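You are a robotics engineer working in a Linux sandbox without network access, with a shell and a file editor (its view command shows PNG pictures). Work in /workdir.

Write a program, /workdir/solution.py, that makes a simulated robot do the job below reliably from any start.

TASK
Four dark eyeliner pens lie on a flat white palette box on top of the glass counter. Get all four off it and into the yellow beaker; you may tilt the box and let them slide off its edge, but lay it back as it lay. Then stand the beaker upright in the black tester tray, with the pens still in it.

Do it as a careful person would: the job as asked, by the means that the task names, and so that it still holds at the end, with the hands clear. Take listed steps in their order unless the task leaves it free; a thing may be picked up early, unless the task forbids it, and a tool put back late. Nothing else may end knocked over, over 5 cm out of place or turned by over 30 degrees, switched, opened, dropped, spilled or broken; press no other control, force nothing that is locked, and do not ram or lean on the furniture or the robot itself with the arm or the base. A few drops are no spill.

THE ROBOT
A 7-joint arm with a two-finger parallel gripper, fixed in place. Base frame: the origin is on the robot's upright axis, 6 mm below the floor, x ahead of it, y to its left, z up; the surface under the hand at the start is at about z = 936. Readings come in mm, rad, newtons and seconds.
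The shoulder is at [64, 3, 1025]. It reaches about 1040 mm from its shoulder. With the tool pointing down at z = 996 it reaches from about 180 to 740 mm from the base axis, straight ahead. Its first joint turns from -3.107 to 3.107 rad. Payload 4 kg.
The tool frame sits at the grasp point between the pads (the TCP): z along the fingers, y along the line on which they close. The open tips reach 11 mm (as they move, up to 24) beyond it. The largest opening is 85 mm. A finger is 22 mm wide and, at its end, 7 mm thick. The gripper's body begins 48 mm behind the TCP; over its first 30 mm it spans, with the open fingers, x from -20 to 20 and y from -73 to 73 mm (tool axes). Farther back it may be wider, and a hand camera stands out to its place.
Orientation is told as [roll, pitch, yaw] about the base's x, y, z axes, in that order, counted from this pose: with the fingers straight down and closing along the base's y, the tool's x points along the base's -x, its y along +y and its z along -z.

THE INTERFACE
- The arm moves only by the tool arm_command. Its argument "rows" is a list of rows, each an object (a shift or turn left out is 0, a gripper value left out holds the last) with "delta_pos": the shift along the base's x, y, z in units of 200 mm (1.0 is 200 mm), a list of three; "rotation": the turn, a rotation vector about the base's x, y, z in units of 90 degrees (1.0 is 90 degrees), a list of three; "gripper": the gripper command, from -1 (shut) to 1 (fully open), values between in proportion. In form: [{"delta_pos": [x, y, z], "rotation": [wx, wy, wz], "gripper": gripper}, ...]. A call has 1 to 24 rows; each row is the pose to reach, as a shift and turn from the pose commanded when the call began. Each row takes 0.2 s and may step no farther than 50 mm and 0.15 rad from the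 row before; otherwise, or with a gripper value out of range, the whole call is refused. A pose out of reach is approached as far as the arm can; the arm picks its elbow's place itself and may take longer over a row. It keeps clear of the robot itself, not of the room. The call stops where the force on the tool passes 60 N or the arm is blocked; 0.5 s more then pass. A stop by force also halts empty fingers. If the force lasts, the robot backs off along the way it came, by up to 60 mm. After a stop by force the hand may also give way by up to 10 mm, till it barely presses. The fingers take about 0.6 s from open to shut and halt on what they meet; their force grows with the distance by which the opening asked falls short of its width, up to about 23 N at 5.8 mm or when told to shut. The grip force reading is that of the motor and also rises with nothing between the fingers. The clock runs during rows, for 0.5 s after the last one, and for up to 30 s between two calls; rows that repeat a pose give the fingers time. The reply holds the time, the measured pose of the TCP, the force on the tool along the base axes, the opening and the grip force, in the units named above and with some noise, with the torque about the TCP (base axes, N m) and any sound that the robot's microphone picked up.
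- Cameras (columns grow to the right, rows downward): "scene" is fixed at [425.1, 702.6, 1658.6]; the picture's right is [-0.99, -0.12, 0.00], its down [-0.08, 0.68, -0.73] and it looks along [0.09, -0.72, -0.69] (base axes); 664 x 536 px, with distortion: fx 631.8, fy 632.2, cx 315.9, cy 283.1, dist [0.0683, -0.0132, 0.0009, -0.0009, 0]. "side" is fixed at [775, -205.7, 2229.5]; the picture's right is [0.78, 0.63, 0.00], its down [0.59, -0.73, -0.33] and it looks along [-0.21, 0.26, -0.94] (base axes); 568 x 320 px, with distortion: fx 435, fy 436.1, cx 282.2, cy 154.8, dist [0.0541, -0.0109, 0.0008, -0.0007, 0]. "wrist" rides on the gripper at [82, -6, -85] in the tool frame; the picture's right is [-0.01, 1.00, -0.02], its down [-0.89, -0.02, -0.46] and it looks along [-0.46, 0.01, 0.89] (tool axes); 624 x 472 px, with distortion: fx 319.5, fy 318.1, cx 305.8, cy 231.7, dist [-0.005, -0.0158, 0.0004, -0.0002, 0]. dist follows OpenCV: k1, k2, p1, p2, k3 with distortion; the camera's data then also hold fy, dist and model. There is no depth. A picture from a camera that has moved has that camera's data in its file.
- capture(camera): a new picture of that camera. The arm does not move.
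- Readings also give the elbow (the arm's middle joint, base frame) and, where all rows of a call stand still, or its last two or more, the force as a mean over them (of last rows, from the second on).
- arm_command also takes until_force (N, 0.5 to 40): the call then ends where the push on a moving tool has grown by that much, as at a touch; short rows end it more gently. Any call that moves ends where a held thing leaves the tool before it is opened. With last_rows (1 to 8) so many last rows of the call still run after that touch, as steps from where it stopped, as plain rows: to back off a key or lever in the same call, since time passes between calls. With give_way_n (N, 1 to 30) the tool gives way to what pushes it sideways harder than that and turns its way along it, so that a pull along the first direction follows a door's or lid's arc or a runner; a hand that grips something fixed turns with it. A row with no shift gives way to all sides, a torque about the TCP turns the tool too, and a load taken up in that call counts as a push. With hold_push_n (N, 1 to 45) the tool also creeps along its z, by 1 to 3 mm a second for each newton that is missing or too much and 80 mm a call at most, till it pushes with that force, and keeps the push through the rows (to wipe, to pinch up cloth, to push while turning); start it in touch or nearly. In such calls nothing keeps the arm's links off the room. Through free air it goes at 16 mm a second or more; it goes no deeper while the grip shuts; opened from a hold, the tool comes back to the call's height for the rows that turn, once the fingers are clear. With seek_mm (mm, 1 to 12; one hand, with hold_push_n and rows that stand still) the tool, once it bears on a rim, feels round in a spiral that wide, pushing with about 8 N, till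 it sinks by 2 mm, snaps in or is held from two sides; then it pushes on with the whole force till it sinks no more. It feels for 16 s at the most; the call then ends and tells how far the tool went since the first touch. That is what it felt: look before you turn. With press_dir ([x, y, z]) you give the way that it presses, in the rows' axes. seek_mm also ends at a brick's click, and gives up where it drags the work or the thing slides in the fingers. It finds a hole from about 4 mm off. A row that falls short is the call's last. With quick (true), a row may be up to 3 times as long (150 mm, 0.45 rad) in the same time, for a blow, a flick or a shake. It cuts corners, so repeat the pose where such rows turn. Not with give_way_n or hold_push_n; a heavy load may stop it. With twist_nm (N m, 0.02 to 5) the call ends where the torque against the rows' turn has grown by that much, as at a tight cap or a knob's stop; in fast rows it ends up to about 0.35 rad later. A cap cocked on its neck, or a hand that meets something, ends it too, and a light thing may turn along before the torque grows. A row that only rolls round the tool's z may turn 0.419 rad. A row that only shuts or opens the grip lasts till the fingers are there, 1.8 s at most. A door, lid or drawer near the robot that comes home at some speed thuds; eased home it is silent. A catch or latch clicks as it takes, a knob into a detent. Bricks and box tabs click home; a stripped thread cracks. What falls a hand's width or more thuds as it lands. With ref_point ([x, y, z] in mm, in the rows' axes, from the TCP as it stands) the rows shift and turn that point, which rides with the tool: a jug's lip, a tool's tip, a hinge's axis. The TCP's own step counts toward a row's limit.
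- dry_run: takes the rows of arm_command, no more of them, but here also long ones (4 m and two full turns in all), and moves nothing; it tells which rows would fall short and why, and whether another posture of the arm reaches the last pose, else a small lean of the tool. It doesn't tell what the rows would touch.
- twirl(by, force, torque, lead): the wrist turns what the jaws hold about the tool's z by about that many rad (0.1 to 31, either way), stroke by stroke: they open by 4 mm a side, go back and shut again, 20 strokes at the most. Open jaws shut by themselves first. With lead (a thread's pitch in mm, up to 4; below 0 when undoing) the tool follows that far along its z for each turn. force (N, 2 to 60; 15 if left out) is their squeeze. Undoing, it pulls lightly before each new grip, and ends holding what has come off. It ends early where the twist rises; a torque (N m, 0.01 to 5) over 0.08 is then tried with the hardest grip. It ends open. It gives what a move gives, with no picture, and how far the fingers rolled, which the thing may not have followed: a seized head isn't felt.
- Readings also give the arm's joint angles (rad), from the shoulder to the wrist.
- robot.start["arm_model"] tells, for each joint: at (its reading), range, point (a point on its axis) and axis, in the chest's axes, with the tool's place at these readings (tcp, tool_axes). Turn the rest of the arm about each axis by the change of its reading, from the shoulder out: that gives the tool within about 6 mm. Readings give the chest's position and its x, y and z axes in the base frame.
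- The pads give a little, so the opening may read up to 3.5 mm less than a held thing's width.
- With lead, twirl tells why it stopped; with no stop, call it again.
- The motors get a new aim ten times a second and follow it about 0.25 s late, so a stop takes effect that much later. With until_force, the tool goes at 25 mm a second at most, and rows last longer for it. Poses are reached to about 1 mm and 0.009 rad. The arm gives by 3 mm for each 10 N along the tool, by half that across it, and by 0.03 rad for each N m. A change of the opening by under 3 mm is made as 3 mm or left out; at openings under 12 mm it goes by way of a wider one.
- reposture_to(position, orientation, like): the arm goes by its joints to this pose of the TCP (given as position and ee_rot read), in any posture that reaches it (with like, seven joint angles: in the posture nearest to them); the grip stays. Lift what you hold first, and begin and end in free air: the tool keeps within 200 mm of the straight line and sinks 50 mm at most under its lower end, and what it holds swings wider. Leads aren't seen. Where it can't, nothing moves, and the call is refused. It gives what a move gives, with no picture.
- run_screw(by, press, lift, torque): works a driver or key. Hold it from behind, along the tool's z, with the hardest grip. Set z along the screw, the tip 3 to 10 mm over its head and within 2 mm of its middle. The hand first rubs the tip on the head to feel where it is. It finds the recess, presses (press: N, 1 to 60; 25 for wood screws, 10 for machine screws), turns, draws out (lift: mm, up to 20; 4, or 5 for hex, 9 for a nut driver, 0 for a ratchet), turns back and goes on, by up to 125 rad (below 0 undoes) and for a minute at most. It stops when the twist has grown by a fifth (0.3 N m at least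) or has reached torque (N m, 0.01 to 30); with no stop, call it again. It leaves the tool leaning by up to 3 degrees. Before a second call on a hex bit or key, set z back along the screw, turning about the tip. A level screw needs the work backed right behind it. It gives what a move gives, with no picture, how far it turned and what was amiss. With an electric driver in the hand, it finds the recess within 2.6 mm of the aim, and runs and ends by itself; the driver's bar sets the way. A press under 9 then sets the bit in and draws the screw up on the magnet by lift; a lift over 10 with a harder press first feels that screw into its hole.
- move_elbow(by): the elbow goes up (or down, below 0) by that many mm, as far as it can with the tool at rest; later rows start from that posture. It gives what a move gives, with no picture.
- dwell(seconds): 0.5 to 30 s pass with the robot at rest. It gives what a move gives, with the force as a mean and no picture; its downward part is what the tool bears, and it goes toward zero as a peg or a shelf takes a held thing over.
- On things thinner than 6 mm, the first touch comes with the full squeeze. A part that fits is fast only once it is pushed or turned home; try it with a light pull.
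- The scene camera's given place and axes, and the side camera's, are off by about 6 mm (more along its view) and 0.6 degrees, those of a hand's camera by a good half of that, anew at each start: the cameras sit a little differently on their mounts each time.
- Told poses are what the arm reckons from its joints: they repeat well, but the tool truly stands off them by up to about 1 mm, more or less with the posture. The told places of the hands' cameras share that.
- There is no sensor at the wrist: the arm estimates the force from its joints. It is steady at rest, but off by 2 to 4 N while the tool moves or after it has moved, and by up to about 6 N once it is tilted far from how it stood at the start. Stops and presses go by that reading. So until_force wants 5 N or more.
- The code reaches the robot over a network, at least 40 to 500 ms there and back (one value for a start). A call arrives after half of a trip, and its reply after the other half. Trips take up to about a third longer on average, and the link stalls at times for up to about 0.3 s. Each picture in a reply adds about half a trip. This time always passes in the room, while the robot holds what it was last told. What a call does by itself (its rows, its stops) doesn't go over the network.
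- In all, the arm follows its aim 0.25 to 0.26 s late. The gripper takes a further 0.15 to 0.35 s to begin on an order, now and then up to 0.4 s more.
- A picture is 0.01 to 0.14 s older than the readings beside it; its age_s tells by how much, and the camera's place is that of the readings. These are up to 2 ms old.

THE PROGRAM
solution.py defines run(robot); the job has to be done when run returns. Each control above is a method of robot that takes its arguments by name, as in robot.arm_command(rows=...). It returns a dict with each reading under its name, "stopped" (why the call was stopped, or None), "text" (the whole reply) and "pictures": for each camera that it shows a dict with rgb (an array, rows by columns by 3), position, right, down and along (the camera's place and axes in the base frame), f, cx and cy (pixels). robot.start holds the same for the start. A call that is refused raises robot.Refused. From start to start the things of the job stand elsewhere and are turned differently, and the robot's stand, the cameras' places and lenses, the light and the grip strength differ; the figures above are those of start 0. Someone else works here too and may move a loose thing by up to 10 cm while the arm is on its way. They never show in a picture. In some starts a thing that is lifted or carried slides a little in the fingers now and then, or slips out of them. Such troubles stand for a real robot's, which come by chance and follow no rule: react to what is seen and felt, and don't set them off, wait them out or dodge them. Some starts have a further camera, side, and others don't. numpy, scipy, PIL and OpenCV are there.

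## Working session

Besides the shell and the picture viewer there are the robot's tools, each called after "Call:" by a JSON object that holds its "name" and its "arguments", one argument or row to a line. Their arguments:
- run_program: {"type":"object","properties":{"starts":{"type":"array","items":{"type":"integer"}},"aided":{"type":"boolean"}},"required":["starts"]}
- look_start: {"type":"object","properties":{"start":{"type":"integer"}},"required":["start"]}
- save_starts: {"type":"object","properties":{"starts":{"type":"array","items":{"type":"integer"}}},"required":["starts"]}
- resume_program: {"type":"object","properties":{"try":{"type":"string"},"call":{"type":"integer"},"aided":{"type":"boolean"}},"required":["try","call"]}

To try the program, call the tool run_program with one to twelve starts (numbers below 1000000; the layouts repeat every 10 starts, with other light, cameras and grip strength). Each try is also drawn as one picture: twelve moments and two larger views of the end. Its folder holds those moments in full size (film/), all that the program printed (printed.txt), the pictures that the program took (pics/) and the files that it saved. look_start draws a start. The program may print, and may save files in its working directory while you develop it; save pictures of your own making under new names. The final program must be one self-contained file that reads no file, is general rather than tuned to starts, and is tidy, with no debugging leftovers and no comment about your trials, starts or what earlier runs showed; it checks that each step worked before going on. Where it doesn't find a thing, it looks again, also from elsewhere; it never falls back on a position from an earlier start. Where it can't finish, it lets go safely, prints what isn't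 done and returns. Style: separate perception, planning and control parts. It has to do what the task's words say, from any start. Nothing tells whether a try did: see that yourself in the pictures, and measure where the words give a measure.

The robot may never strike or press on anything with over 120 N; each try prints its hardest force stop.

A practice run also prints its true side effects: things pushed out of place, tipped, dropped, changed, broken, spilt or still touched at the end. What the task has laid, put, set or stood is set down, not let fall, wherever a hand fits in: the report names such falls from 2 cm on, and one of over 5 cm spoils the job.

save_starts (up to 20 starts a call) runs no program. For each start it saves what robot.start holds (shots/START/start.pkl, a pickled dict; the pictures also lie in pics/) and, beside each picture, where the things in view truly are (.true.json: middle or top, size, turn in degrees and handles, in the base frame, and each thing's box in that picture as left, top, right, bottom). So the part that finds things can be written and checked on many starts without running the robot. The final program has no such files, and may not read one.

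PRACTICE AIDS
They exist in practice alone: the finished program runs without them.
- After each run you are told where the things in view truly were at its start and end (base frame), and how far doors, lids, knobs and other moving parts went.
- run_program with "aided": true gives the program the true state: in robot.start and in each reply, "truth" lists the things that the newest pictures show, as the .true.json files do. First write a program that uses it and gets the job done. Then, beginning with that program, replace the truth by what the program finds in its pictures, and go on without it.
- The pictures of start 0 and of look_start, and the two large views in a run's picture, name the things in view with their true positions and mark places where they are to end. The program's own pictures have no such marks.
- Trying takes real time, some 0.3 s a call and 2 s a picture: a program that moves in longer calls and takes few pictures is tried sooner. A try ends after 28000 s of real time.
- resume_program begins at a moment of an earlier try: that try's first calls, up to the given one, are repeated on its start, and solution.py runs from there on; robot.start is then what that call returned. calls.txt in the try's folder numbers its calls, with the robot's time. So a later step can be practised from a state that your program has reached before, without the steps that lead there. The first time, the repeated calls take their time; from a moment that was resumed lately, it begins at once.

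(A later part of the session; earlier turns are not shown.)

View /workdir/pics/m_scene0.png

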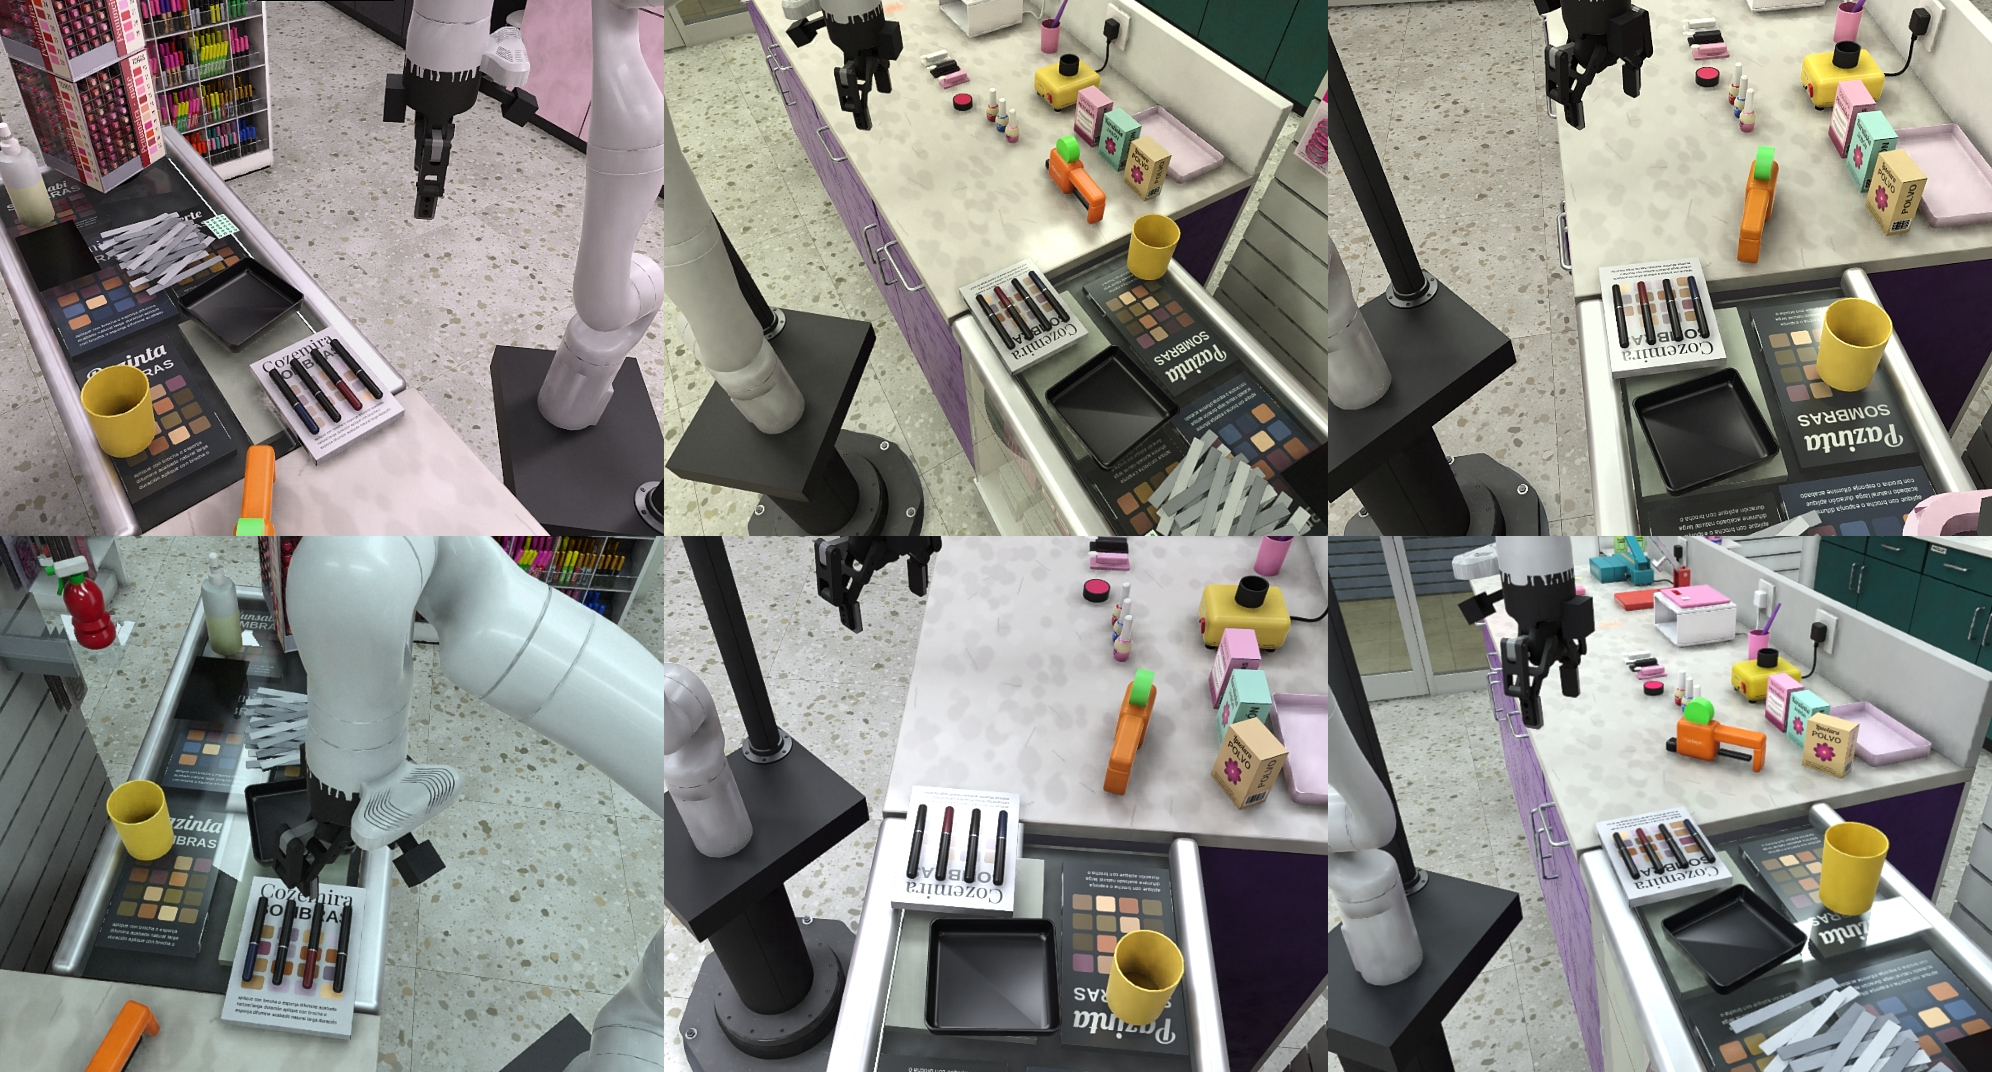

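View /workdir/pics/m_scene1.png

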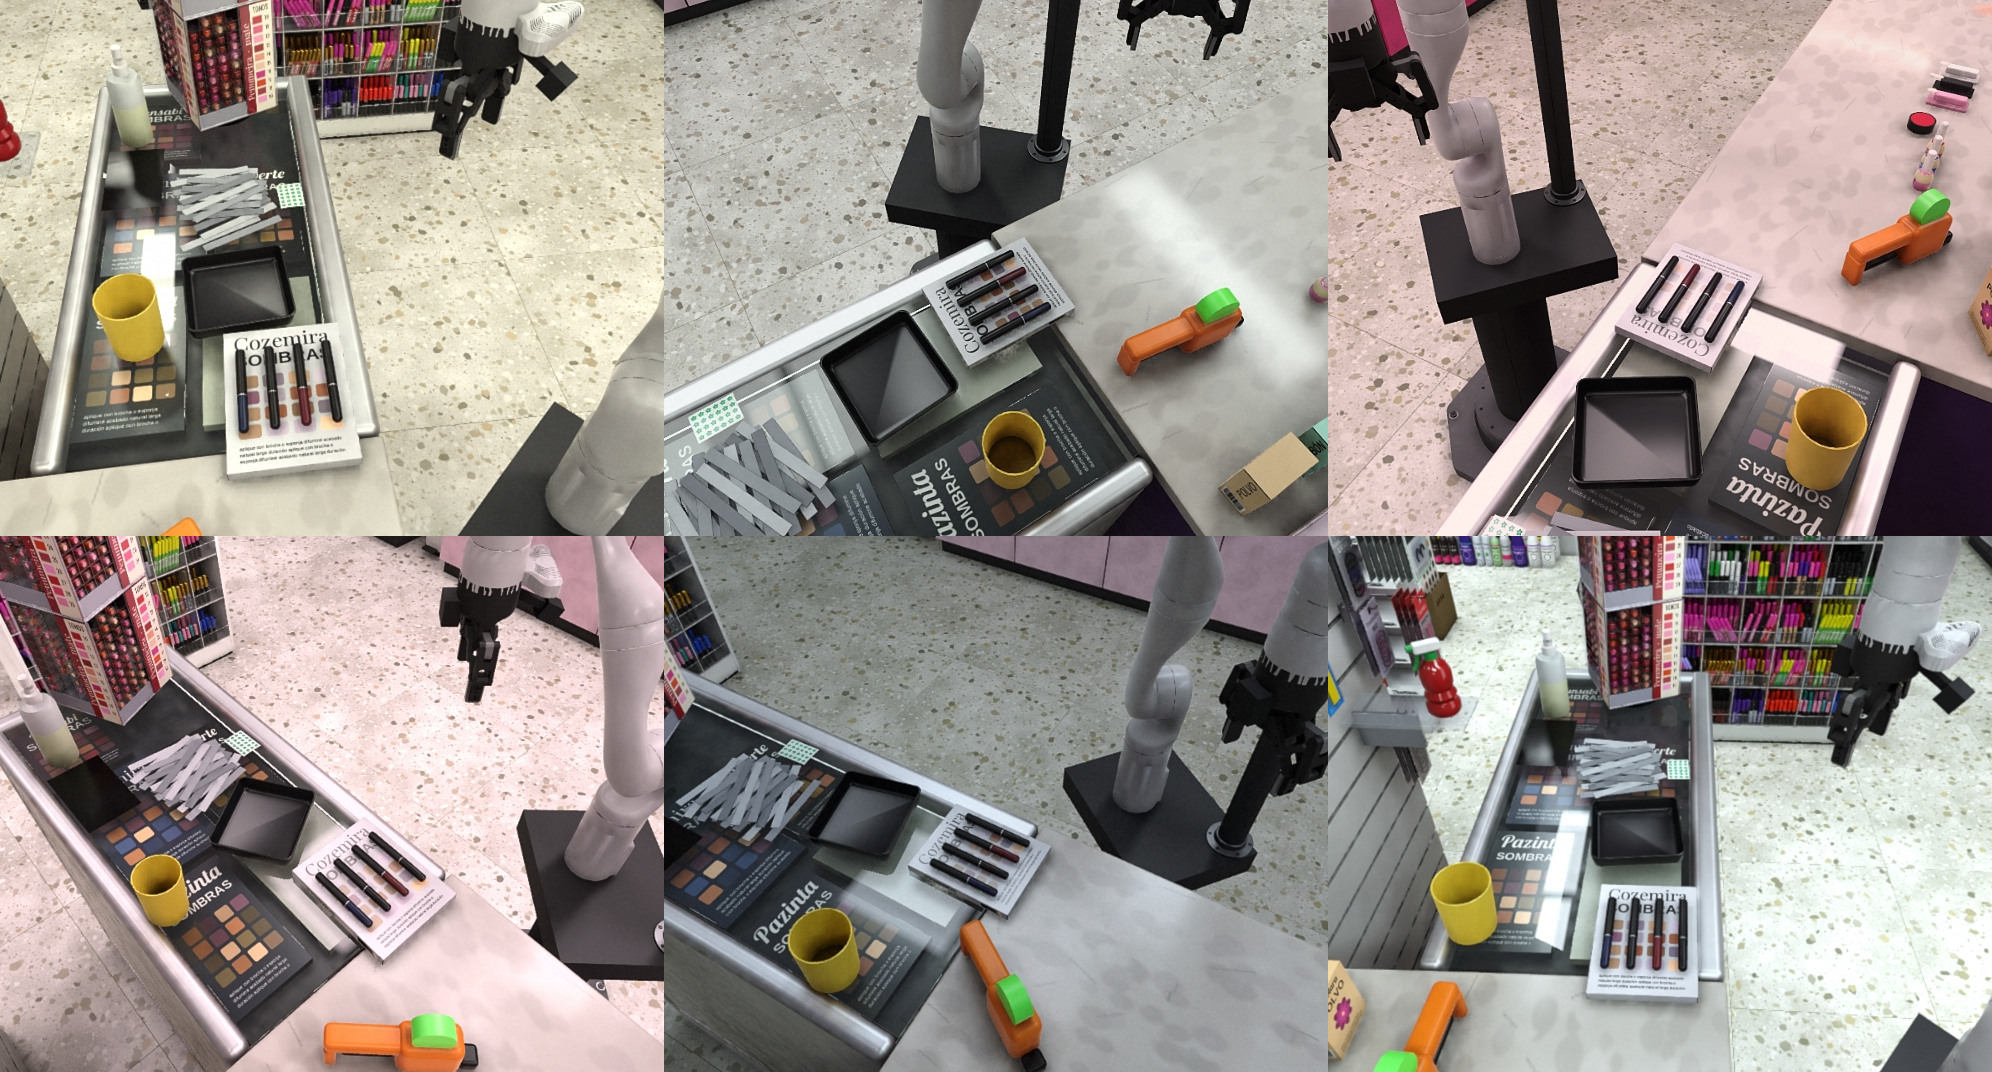

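View /workdir/pics/m_wrist0.png

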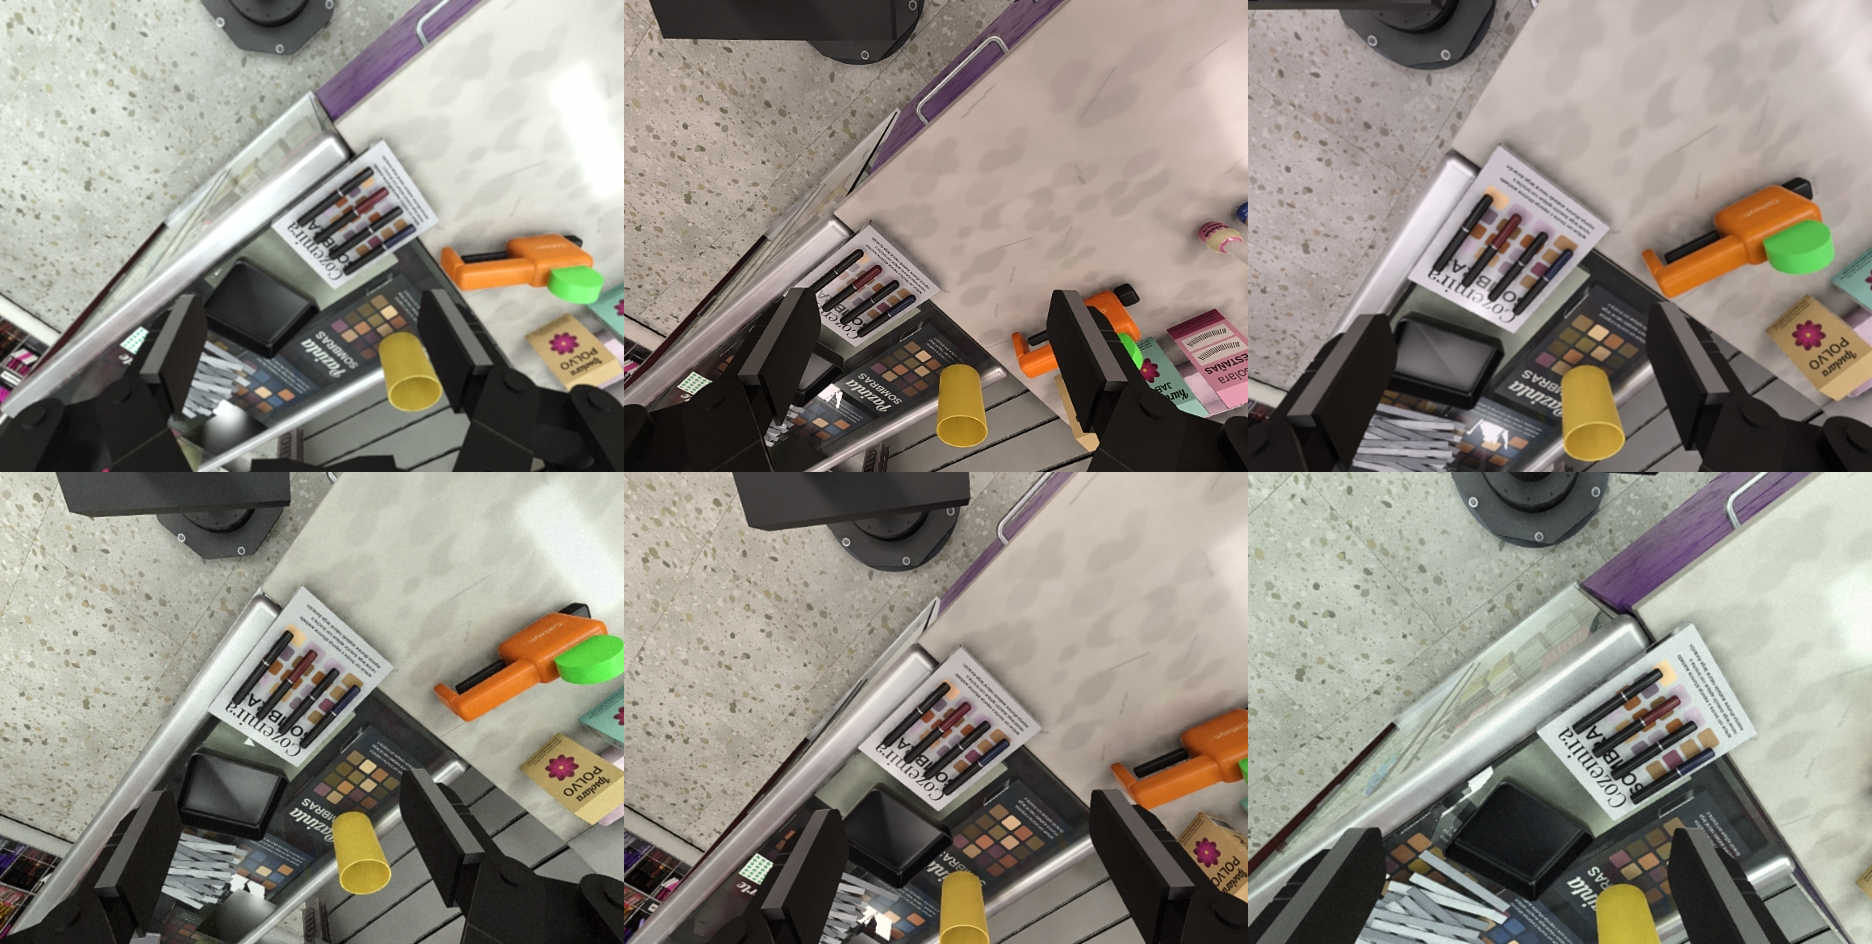

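View /workdir/pics/m_side0.png

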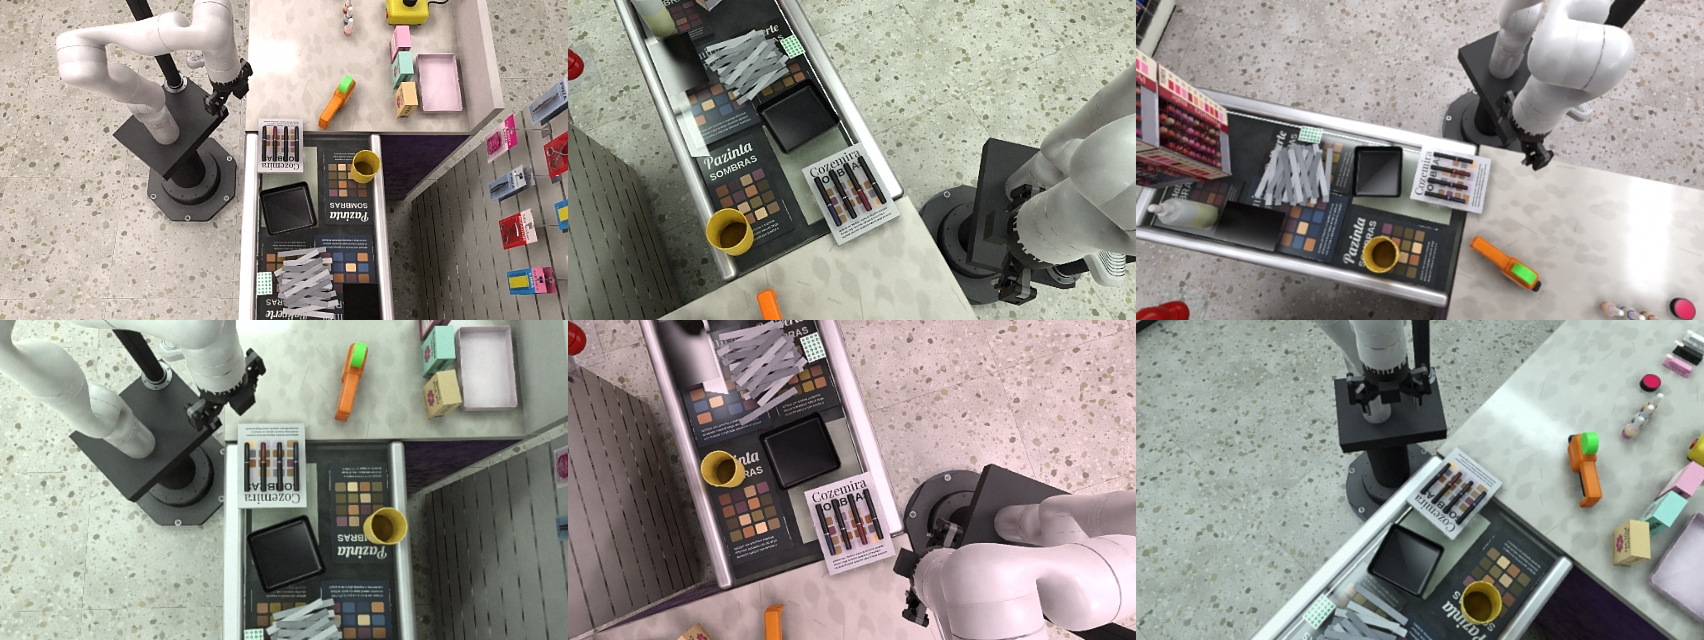

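```bash
mkdir -p /workdir/dev; cd /workdir; cat > dev/kin.py <<'E'
import numpy as np, pickle
from scipy.spatial.transform import Rotation as Rot
class Kin:
    def __init__(s, start):
        m=start['arm_model']
        s.at=np.array(m['at']); s.rng=np.array(m['range']); s.pt=np.array(m['point']); s.ax=np.array(m['axis'])
        s.ax/=np.linalg.norm(s.ax,axis=1)[:,None]
        s.tcp=np.array(m['tcp']); s.R=np.array(m['tool_axes']).T
        s.o=np.array(start['chest position']); s.C=np.array(start['chest axes']).T
    def fk(s,q):
        R=s.C.copy(); t=s.o.copy(); P=[];A=[]
        for i in range(7):
            P.append(R@s.pt[i]+t); A.append(R@s.ax[i])
            Ri=Rot.from_rotvec(s.ax[i]*(q[i]-s.at[i])).as_matrix()
            t=t+R@(s.pt[i]-Ri@s.pt[i]); R=R@Ri
        return R@s.tcp+t, R@s.R, np.array(P), np.array(A)
    def ik(s,p,R,q0,fix3=True):
        q=np.array(q0,float)
        for it in range(200):
            pp,RR,P,A=s.fk(q)
            e=np.r_[(p-pp)/300,Rot.from_matrix(R@RR.T).as_rotvec()]
            if np.linalg.norm(e)<1e-4: return q,True
            J=np.vstack([np.cross(A,pp-P).T/300,A.T])
            if fix3: J[:,2]=0
            dq=J.T@np.linalg.solve(J@J.T+1e-3*np.eye(6),e)
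            q+=dq*min(1,0.3/np.abs(dq).max())
        return q,False
def frame(heading,tilt):
    # tool x leans toward heading; tilt>0 swings z toward heading (camera above)
    h=np.array([np.cos(heading),np.sin(heading),0]); Z=np.array([0,0,1.])
    z=np.sin(tilt)*h-np.cos(tilt)*Z; x=np.cos(tilt)*h+np.sin(tilt)*Z
    return np.c_[x,np.cross(z,x),z]
if __name__=='__main__':
    np.set_printoptions(precision=2,suppress=True)
    d=pickle.load(open('shots/0/start.pkl','rb')); K=Kin(d)
    d1=pickle.load(open('shots/1/start.pkl','rb'))
    print(K.fk(d1['joint angles'])[:2],d1['position'],d1['chest position'])
    D=np.radians
    for B in [(714,255),(815,227),(632,305)]:
      az=np.arctan2(B[1],B[0]-60)
      for dh in [-45,-30,-15,0,15,30,45]:
        for z in (1030,1150):
          q,ok=K.ik(np.array([*B,z]),frame(az+D(dh)+np.pi,-D(45)),[az,.5,0,1.2,0,.7,3.1])
          print(B,dh,z,ok,q)
    for h in (-52,128):
      for g in (45,30,0,-20):
        q,ok=K.ik(np.array([450,150,975]),frame(D(h),D(g)),[.3,.5,0,1.5,0,1.,0]); print(h,g,ok,q)
E
python3 dev/kin.py
python3 -c "
from PIL import Image
M=Image.new('RGB',(1500,1000))
M.paste(Image.open('shots/4/pics/000_scene.png').crop((200,230,550,520)).resize((1050,870),Image.LANCZOS),(0,0))
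M.paste(Image.open('shots/0/pics/000_scene.png').crop((370,0,550,230)).resize((450,575),Image.LANCZOS),(1050,0))
M.paste(Image.open('shots/5/pics/000_scene.png').crop((110,0,310,200)).resize((425,425),Image.LANCZOS),(1050,575))
M.save('pics/z.png')"
```

```text
(array([ 243.64,  286.52, 1248.6 ]), array([[-1.,  0., -0.],
       [ 0.,  1.,  0.],
       [ 0.,  0., -1.]])) [243.1, 286.7, 1248.7] [-0.0, 0.0, 1024.8]
(714, 255) -45 1030 True [0.65 0.7  0.   1.19 0.83 0.99 1.7 ]
(714, 255) -45 1150 True [0.65 0.65 0.   0.89 0.71 1.24 1.97]
(714, 255) -30 1030 True [0.58 0.59 0.   1.38 0.82 0.7  1.89]
(714, 255) -30 1150 True [0.58 0.52 0.   1.11 0.61 0.96 2.19]
(714, 255) -15 1030 True [0.48 0.53 0.   1.5  0.65 0.44 2.27]
(714, 255) -15 1150 True [0.48 0.45 0.   1.24 0.39 0.75 2.58]
(714, 255) 0 1030 True [ 0.37  0.51  0.    1.54 -0.01  0.31  3.15]
(714, 255) 0 1150 True [ 0.37  0.42  0.    1.28 -0.    0.66  3.15]
(714, 255) 15 1030 True [ 0.25  0.53  0.    1.5  -0.65  0.45  4.02]
(714, 255) 15 1150 True [ 0.25  0.45  0.    1.24 -0.39  0.75  3.71]
(714, 255) 30 1030 True [ 0.16  0.59  0.    1.39 -0.82  0.71  4.4 ]
(714, 255) 30 1150 True [ 0.16  0.52  0.    1.11 -0.62  0.97  4.09]
(714, 255) 45 1030 True [ 0.09  0.7   0.    1.19 -0.83  0.99  4.59]
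(714, 255) 45 1150 True [ 0.09  0.65  0.    0.89 -0.71  1.24  4.32]
(815, 227) -45 1030 True [0.53 0.94 0.   0.71 0.73 1.13 1.92]
(815, 227) -45 1150 False [ 0.53  1.09  0.   -0.    0.65  1.57  2.29]
(815, 227) -30 1030 True [0.47 0.8  0.   0.99 0.67 0.82 2.1 ]
(815, 227) -30 1150 True [0.47 0.79 0.   0.63 0.53 1.13 2.36]
(815, 227) -15 1030 True [0.39 0.72 0.   1.14 0.47 0.58 2.48]
(815, 227) -15 1150 True [0.39 0.68 0.   0.83 0.32 0.9  2.68]
(815, 227) 0 1030 True [ 0.29  0.7   0.    1.19 -0.    0.47  3.15]
(815, 227) 0 1150 True [ 0.29  0.65  0.    0.89 -0.    0.82  3.14]
(815, 227) 15 1030 True [ 0.19  0.72  0.    1.14 -0.48  0.58  3.81]
(815, 227) 15 1150 True [ 0.19  0.68  0.    0.83 -0.32  0.9   3.61]
(815, 227) 30 1030 True [ 0.11  0.8   0.    0.99 -0.68  0.82  4.18]
(815, 227) 30 1150 True [ 0.11  0.79  0.    0.63 -0.53  1.13  3.93]
(815, 227) 45 1030 True [ 0.05  0.94  0.    0.71 -0.73  1.14  4.37]
(815, 227) 45 1150 False [ 0.05  1.09  0.    0.   -0.65  1.57  4.  ]
(632, 305) -45 1030 True [0.79 0.58 0.   1.41 0.89 0.94 1.59]
(632, 305) -45 1150 True [0.79 0.51 0.   1.14 0.74 1.18 1.87]
(632, 305) -30 1030 True [0.72 0.48 0.   1.58 0.91 0.66 1.77]
(632, 305) -30 1150 True [0.72 0.39 0.   1.32 0.66 0.91 2.11]
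(632, 305) -15 1030 True [0.62 0.42 0.   1.69 0.77 0.39 2.13]
(632, 305) -15 1150 True [0.62 0.32 0.   1.43 0.43 0.69 2.52]
(632, 305) 0 1030 True [ 0.49  0.39  0.    1.73 -0.01  0.24  3.15]
(632, 305) 0 1150 True [ 0.49  0.29  0.    1.47 -0.    0.6   3.15]
(632, 305) 15 1030 True [ 0.36  0.42  0.    1.69 -0.78  0.4   4.17]
(632, 305) 15 1150 True [ 0.36  0.32  0.    1.43 -0.44  0.7   3.77]
(632, 305) 30 1030 True [ 0.25  0.48  0.    1.58 -0.91  0.67  4.52]
(632, 305) 30 1150 True [ 0.25  0.39  0.    1.32 -0.66  0.92  4.18]
(632, 305) 45 1030 True [ 0.18  0.58  0.    1.41 -0.89  0.94  4.7 ]
(632, 305) 45 1150 True [ 0.18  0.51  0.    1.14 -0.75  1.18  4.42]
-52 45 True [ 0.9   0.44  0.    1.87  0.83  1.21 -2.26]
-52 30 True [ 0.74  0.34  0.    1.83  0.6   1.1  -1.96]
-52 0 True [ 0.36  0.33  0.    1.7   0.    1.11 -1.27]
-52 -20 True [ 0.14  0.44  0.    1.59 -0.31  1.3  -0.94]
128 45 True [-0.04  0.66  0.    1.46 -0.57  1.59  2.44]
128 30 True [ 0.06  0.52  0.    1.54 -0.43  1.42  2.32]
128 0 True [0.36 0.33 0.   1.7  0.   1.11 1.87]
128 -20 True [0.62 0.31 0.   1.79 0.4  1.06 1.41]
```

View /workdir/pics/z.png

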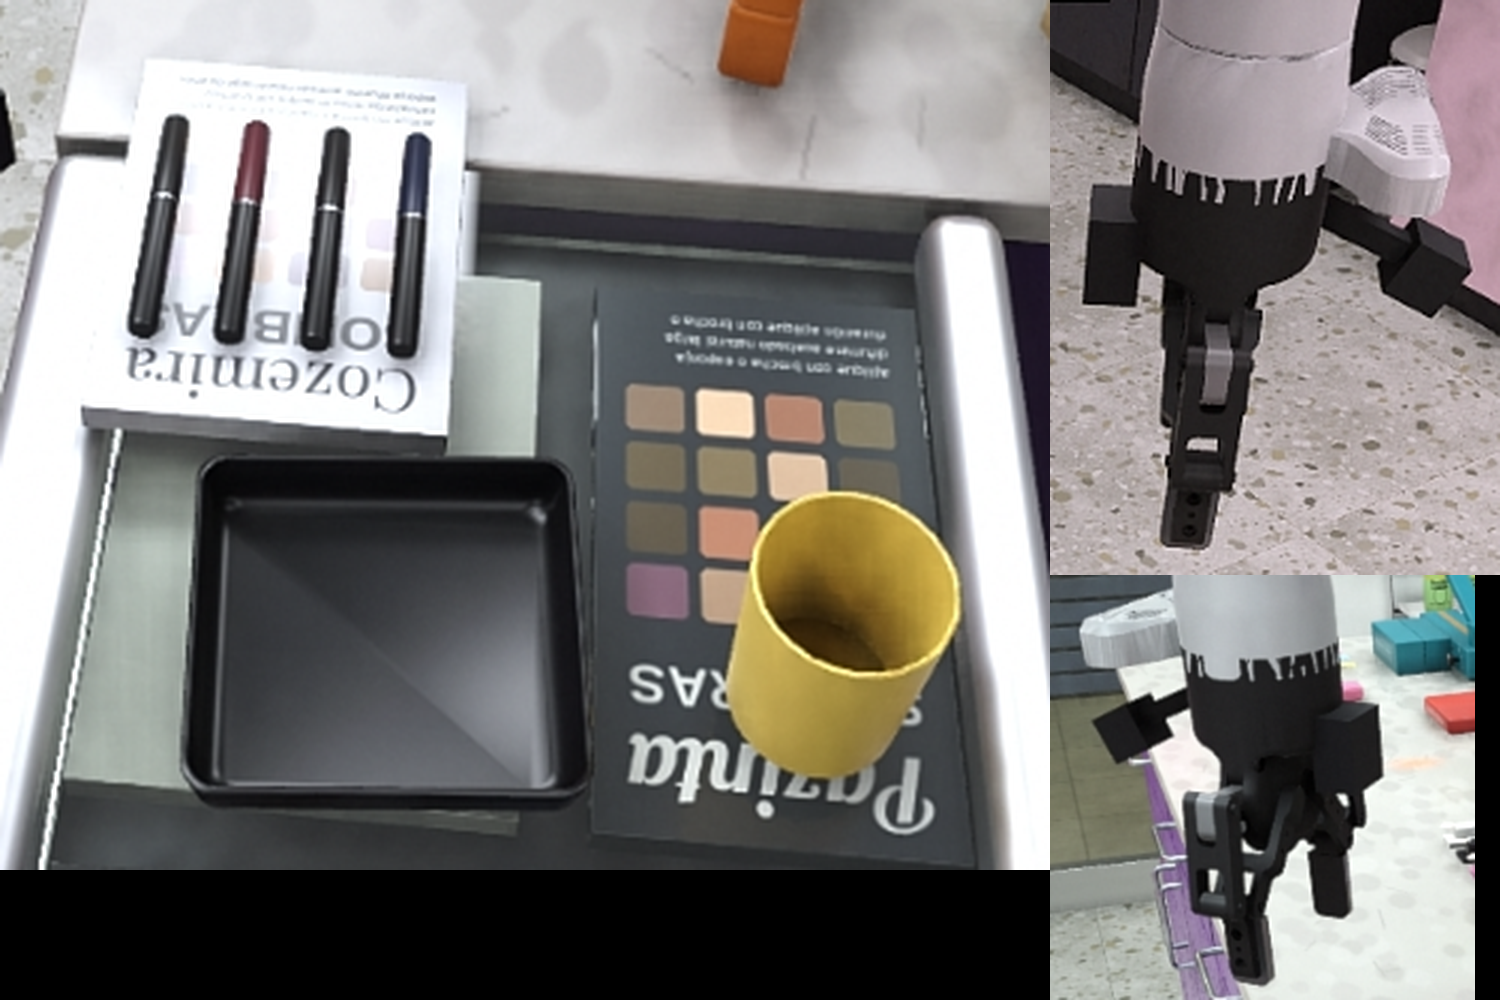

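```bash
cd /workdir; cat > dev/base.py <<'E'
import numpy as np, pickle
from scipy.spatial.transform import Rotation as Rot
D=np.radians
UP=np.array([0,0,1.])
np.set_printoptions(precision=2,suppress=True,linewidth=200)
class Kin:
    def __init__(s, start):
        m=start['arm_model']
        s.at=np.array(m['at']); s.rng=np.array(m['range']); s.pt=np.array(m['point']); s.ax=np.array(m['axis'])
        s.ax/=np.linalg.norm(s.ax,axis=1)[:,None]
        s.tcp=np.array(m['tcp']); s.R=np.array(m['tool_axes']).T
        s.o=np.array(start['chest position']); s.C=np.array(start['chest axes']).T
    def fk(s,q):
        R=s.C.copy(); t=s.o.copy(); P=[];A=[]
        for i in range(7):
            P.append(R@s.pt[i]+t); A.append(R@s.ax[i])
            Ri=Rot.from_rotvec(s.ax[i]*(q[i]-s.at[i])).as_matrix()
            t=t+R@(s.pt[i]-Ri@s.pt[i]); R=R@Ri
        return R@s.tcp+t, R@s.R, np.array(P), np.array(A)
    def ik(s,p,R,q0,fix3=True):
        q=np.array(q0,float)
        for it in range(200):
            pp,RR,P,A=s.fk(q)
            e=np.r_[(p-pp)/300,Rot.from_matrix(R@RR.T).as_rotvec()]
            if np.linalg.norm(e)<1e-4: return q,True
            J=np.vstack([np.cross(A,pp-P).T/300,A.T])
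            if fix3: J[:,2]=0
            dq=J.T@np.linalg.solve(J@J.T+1e-3*np.eye(6),e)
            q+=dq*min(1,0.3/np.abs(dq).max())
        return q,False
def hv(a): return np.array([np.cos(a),np.sin(a),0])
def frame(heading,tilt):
    h=hv(heading)
    z=np.sin(tilt)*h-np.cos(tilt)*UP; x=np.cos(tilt)*h+np.sin(tilt)*UP
    return np.c_[x,np.cross(z,x),z]
R0=np.diag([-1.,1,-1])
class Arm:
    def __init__(s,robot):
        s.r=robot; s.K=Kin(robot.start); s.g=1.0; s.take(robot.start); s.n=0
    def take(s,r,tag=None):
        s.last=r; s.p=np.array(r['position']); s.R=Rot.from_euler('xyz',r['ee_rot']).as_matrix()@R0
        s.q=np.array(r['joint angles']); s.w=r['gripper_width']
        if tag: print(tag,'t',r['t'],s.p,'q',s.q,'F',r['contact_force'],'w',s.w,r['gripper_force'],r['stopped'],list(r.get('pictures',{})),{k:v for k,v in r.items() if k not in s.r.start and k!='truth'})
        return r
    def move(s,p=None,R=None,v=200,w=0.6,width=None,tag='mv',**kw):
        p=s.p if p is None else np.array(p,float); R=s.R if R is None else R
        if width is not None: s.g=float(np.clip(width/42.5-1,-1,1))
        while True:
            d=p-s.p; rv=Rot.from_matrix(R@s.R.T).as_rotvec()
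            n=max(1,int(np.ceil(max(np.linalg.norm(d)/(v*.2),np.linalg.norm(rv)/(w*.2)))))
            rows=[dict(delta_pos=list(d*k/n/200),rotation=list(rv*k/n/(np.pi/2)),gripper=s.g) for k in range(1,min(n,24)+1)]
            r=s.take(s.r.arm_command(rows=rows,**kw),tag)
            if n<=24 or r['stopped']: return r
    def grip(s,width,n=2):
        s.g=float(np.clip(width/42.5-1,-1,1))
        return s.take(s.r.arm_command(rows=[dict(gripper=s.g)]*n),'grip')
    def repost(s,p,R,seed):
        q,ok=s.K.ik(np.array(p),R,seed); print('ik',q,ok)
        return s.take(s.r.reposture_to(position=list(map(float,p)),orientation=list(Rot.from_matrix(R@R0.T).as_euler('xyz')),like=list(q)),'repost')
    def cap(s,cam,tag):
        r=s.r.capture(camera=cam)
        pic=r['pictures'][cam]
        pickle.dump(dict(pic=pic,truth=r.get('truth'),p=s.p,R=s.R,w=s.w),open(f'c{s.n:02d}_{tag}.pkl','wb')); s.n+=1
        if s.n==1: print({k:v for k,v in r.items() if k not in('pictures','truth')})
        return r
E
cat > dev/aided1.py <<'E'
def run(robot):
    A=Arm(robot)
    W={}
    def upd(r):
        t=r['truth']
        for n in ('staff beaker','black tester tray'):
            for x in t:
                if x['name']==n:
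                    if n in W and np.linalg.norm(np.subtract(W[n]['centre'],x['centre']))>2: print('MOVED',n,W[n]['centre'],x['centre'])
                    W[n]=x
        W['pens']=[x for x in t if x['name']=='eyeliner']
        print('pens',[(x['centre'],x['yaw'],x['tilt']) for x in W['pens']])
    upd(robot.start)
    c=np.mean([x['centre'] for x in W['pens']],0); z0=W['staff beaker']['foot_top_z'][0]
    h=D(W['pens'][0]['yaw']+90)
    az=np.arctan2(c[1],c[0]-60)
    A.repost(np.r_[(c+hv(az)*80)[:2],z0+280],frame(az,D(27)),[az,.2,0,1.3,0,1.2,0])
    upd(A.cap('wrist','survey'))
    B=np.array(W['staff beaker']['centre']); azb=np.arctan2(B[1],B[0]-60)
    T=np.array(W['black tester tray']['centre']); azt=np.arctan2(T[1],T[0]-60)
    A.move(np.r_[(T-hv(azt)*60)[:2],z0+170],frame(azt,D(27))); upd(A.cap('wrist','tray'))
    A.move(np.r_[(B-hv(azb)*10)[:2],z0+160],frame(azb,D(40))); upd(A.cap('wrist','beaker'))
    g=D(30); lean=D(15)
    for i in range(4):
        A.move(c-hv(h)*55+UP*110,frame(h,g),tag='overbox'); upd(A.cap('wrist','box'))
        pens=[x for x in W['pens'] if x['tilt']>80 and x['tilt']<100]
        pen=max(pens,key=lambda x:np.hypot(*x['centre'][:2])); L=pen['size'][2]; P=np.array(pen['centre'])
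        hp=D(pen['yaw']+90)
        R=frame(hp,g); u=hv(hp)
        Gt=np.array([-11,0,24.])+R.T@UP*5.5+R.T@u*3
        G=P-u*(L/2-14)
        A.move(G-R@Gt+UP*25,R,width=30,tag='pre'); upd(A.cap('wrist','pre'))
        A.move(G-R@Gt-UP*8,R,v=10,until_force=5,tag='touch')
        print('touch dz',A.p-(G-R@Gt))
        A.move(A.p+UP*2,v=20)
        A.grip(0)
        Gt=A.R.T@(G-A.p); ut=A.R.T@u; tip=Gt+ut*(L-14); print('Gt',Gt)
        A.move(A.p+UP*40,v=80,tag='lift'); upd(A.cap('wrist','held'))
        B=np.array(W['staff beaker']['centre']); top=W['staff beaker']['foot_top_z'][1]
        hi=azb+D(30); Ri=frame(hi+np.pi,-(np.pi/2-g-lean)); ui=Ri@ut
        side=np.cross(UP,hv(hi))
        off=[(-10,17),(-10,-17),(-20,7),(-20,-7)][i]
        A.move(np.r_[A.p[:2],top+L+10],tag='up')
        def foot():
            B=np.array(W['staff beaker']['centre'])
            return np.r_[B[:2],z0+9]+hv(hi)*off[0]+side*off[1]
        f=foot(); s=(top+25-f[2])/-ui[2]
        A.move(f-ui*s-Ri@tip-hv(hi)*50,Ri,tag='carry'); upd(A.cap('wrist','preins'))
        f=foot()
        A.move(f-ui*s-Ri@tip,Ri,tag='above'); upd(A.cap('wrist','above'))
        f=foot()
        A.move(f-Ri@tip,Ri,v=50,until_force=6,tag='insert'); upd(A.cap('scene','ins'))
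        A.grip(26,3)
        A.move(A.p-Ri[:,2]*30+UP*20,v=80,tag='back')
        A.move(A.p+UP*60,tag='up'); upd(A.cap('wrist','after'))
    A.move(c-hv(h)*55+UP*150,frame(h,g),tag='overbox')
    B=np.array(W['staff beaker']['centre'])
    A.move(np.r_[(B-hv(azb)*10)[:2],z0+170],frame(azb,D(40)),width=85); upd(A.cap('wrist','beaker'))
    B=np.array(W['staff beaker']['centre'])
    R=frame(azb,D(65)); G=np.r_[B[:2],z0+58]-hv(azb)*4
    A.move(G-R[:,2]*80+UP*50,R)
    A.move(G-R[:,2]*80,R); upd(A.cap('wrist','prebeaker'))
    A.move(G,R,v=40,until_force=7); upd(A.cap('wrist','around'))
    A.grip(0)
    A.move(A.p+UP*42,v=60); upd(A.cap('wrist','heldb')); upd(A.cap('scene','heldb'))
    T=np.array(W['black tester tray']['centre'])
    R=frame(azt,D(65))
    A.move(np.r_[T[:2],A.p[2]]-hv(azt)*4,R,v=100)
    A.move(A.p-UP*50,v=20,until_force=6,tag='setdown')
    A.grip(85,3)
    A.move(A.p-R[:,2]*90,v=60); upd(A.cap('wrist','end'))
    A.move(A.p+UP*100)
E
cat dev/base.py dev/aided1.py > solution.py
```

```text
(no output)
```

Call:
{"name": "run_program", "arguments": {
  "starts": [0],
  "aided": true
}}

```text
start 0: the program did not end by itself; ended at 22952 s after 23030 calls; force stops 1, the hardest at 100 N; side effects: eyeliner on the floor; picture: runs/002_start0/film.png
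truly, at the start (base frame, mm): eyeliner middle [424.0, 133.0, 959.0], turned -142.0 degrees; staff beaker middle [714.0, 255.0, 983.0], turned -30.0 degrees; eyeliner middle [451.0, 154.0, 959.0], turned -142.0 degrees; eyeliner middle [477.0, 175.0, 958.0], turned -142.0 degrees; eyeliner middle [504.0, 196.0, 958.0], turned -142.0 degrees; tester tray top [609.0, 19.0, 940.0], turned -128.0 degrees; eyeshadow palette box middle [465.0, 164.0, 945.0], turned -142.0 degrees; eyeshadow palette box middle [563.0, 88.0, 907.0], turned -142.0 degrees; black tester tray middle [609.0, 19.0, 950.0], turned -128.0 degrees; price gun trigger middle [522.0, 349.0, 955.0], turned to -0.0 degrees (shut 0.0, open 16.0); price gun middle [518.0, 391.0, 994.0], turned -84.0 degrees
truly, at the end (base frame, mm): eyeliner middle [451.0, 154.0, 957.0], turned -148.0 degrees; staff beaker middle [714.0, 255.0, 983.0], turned -30.0 degrees; eyeliner middle [480.0, 172.0, 957.0], turned -148.0 degrees; eyeliner middle [900.0, 491.0, 13.0], turned 58.0 degrees; eyeliner middle [716.0, 264.0, 994.0], turned 132.0 degrees; tester tray top [609.0, 19.0, 940.0], turned -128.0 degrees
truly, parts that move: price gun trigger turns from 0 (shut) to 16 (open) degrees: -0 at the start, -0 to -0 on the way, -0 at the end
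.36  2.99  2.05 -0.03  1.78  0.79] F [-2.0, -0.1, 2.8] w 30.0 0.0 None [] {'out of reach, approached as far as the arm can': "row 1 (row 1: the arm would meet the robot's body; short by 40.0 mm and 0.052 rad)", "joints allow a turn about the tool's z of": [0.873, -2.269], 'stops so far': '1, the hardest at 100 N'}
pre t 22945.6 [  30.1  -70.5 1087. ] q [ 0.51  0.36  2.99  2.05 -0.03  1.78  0.79] F [-2.0, -0.1, 2.7] w 30.0 0.0 None [] {'out of reach, approached as far as the arm can': "row 1 (row 1: the arm would meet the robot's body; short by 40.0 mm and 0.052 rad)", "joints allow a turn about the tool's z of": [0.873, -2.269], 'stops so far': '1, the hardest at 100 N'}
pre t 22946.6 [  30.1  -70.5 1087. ] q [ 0.51  0.36  2.99  2.05 -0.03  1.78  0.79] F [-2.0, -0.2, 2.7] w 30.0 0.0 None [] {'out of reach, approached as far as the arm can': "row 1 (row 1: the arm would meet the robot's body; short by 40.0 mm and 0.052 rad)", "joints allow a turn about the tool's z of": [0.873, -2.269], 'stops so far': '1, the hardest at 100 N'}
pre t 22947.6 [  30.1  -70.5 1087. ] q [ 0.51  0.36  2.99  2.05 -0.03  1.78  0.79] F [-2.0, -0.1, 2.8] w 30.0 0.1 None [] {'out of reach, approached as far as the arm can': "row 1 (row 1: the arm would meet the robot's body; short by 40.0 mm and 0.052 rad)", "joints allow a turn about the tool's z of": [0.873, -2.269], 'stops so far': '1, the hardest at 100 N'}
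pre t 22948.6 [  30.1  -70.5 1087. ] q [ 0.51  0.36  2.99  2.05 -0.03  1.78  0.79] F [-2.0, -0.1, 2.7] w 30.0 0.1 None [] {'out of reach, approached as far as the arm can': "row 1 (row 1: the arm would meet the robot's body; short by 40.0 mm and 0.052 rad)", "joints allow a turn about the tool's z of": [0.873, -2.269], 'stops so far': '1, the hardest at 100 N'}
pre t 22949.6 [  30.1  -70.5 1087. ] q [ 0.51  0.36  2.99  2.05 -0.03  1.78  0.79] F [-2.0, -0.1, 2.7] w 30.0 0.1 None [] {'out of reach, approached as far as the arm can': "row 1 (row 1: the arm would meet the robot's body; short by 40.0 mm and 0.052 rad)", "joints allow a turn about the tool's z of": [0.873, -2.269], 'stops so far': '1, the hardest at 100 N'}
pre t 22950.6 [  30.1  -70.5 1087. ] q [ 0.51  0.36  2.99  2.05 -0.03  1.78  0.79] F [-2.0, -0.2, 2.7] w 30.0 0.1 None [] {'out of reach, approached as far as the arm can': "row 1 (row 1: the arm would meet the robot's body; short by 40.0 mm and 0.052 rad)", "joints allow a turn about the tool's z of": [0.873, -2.269], 'stops so far': '1, the hardest at 100 N'}
```

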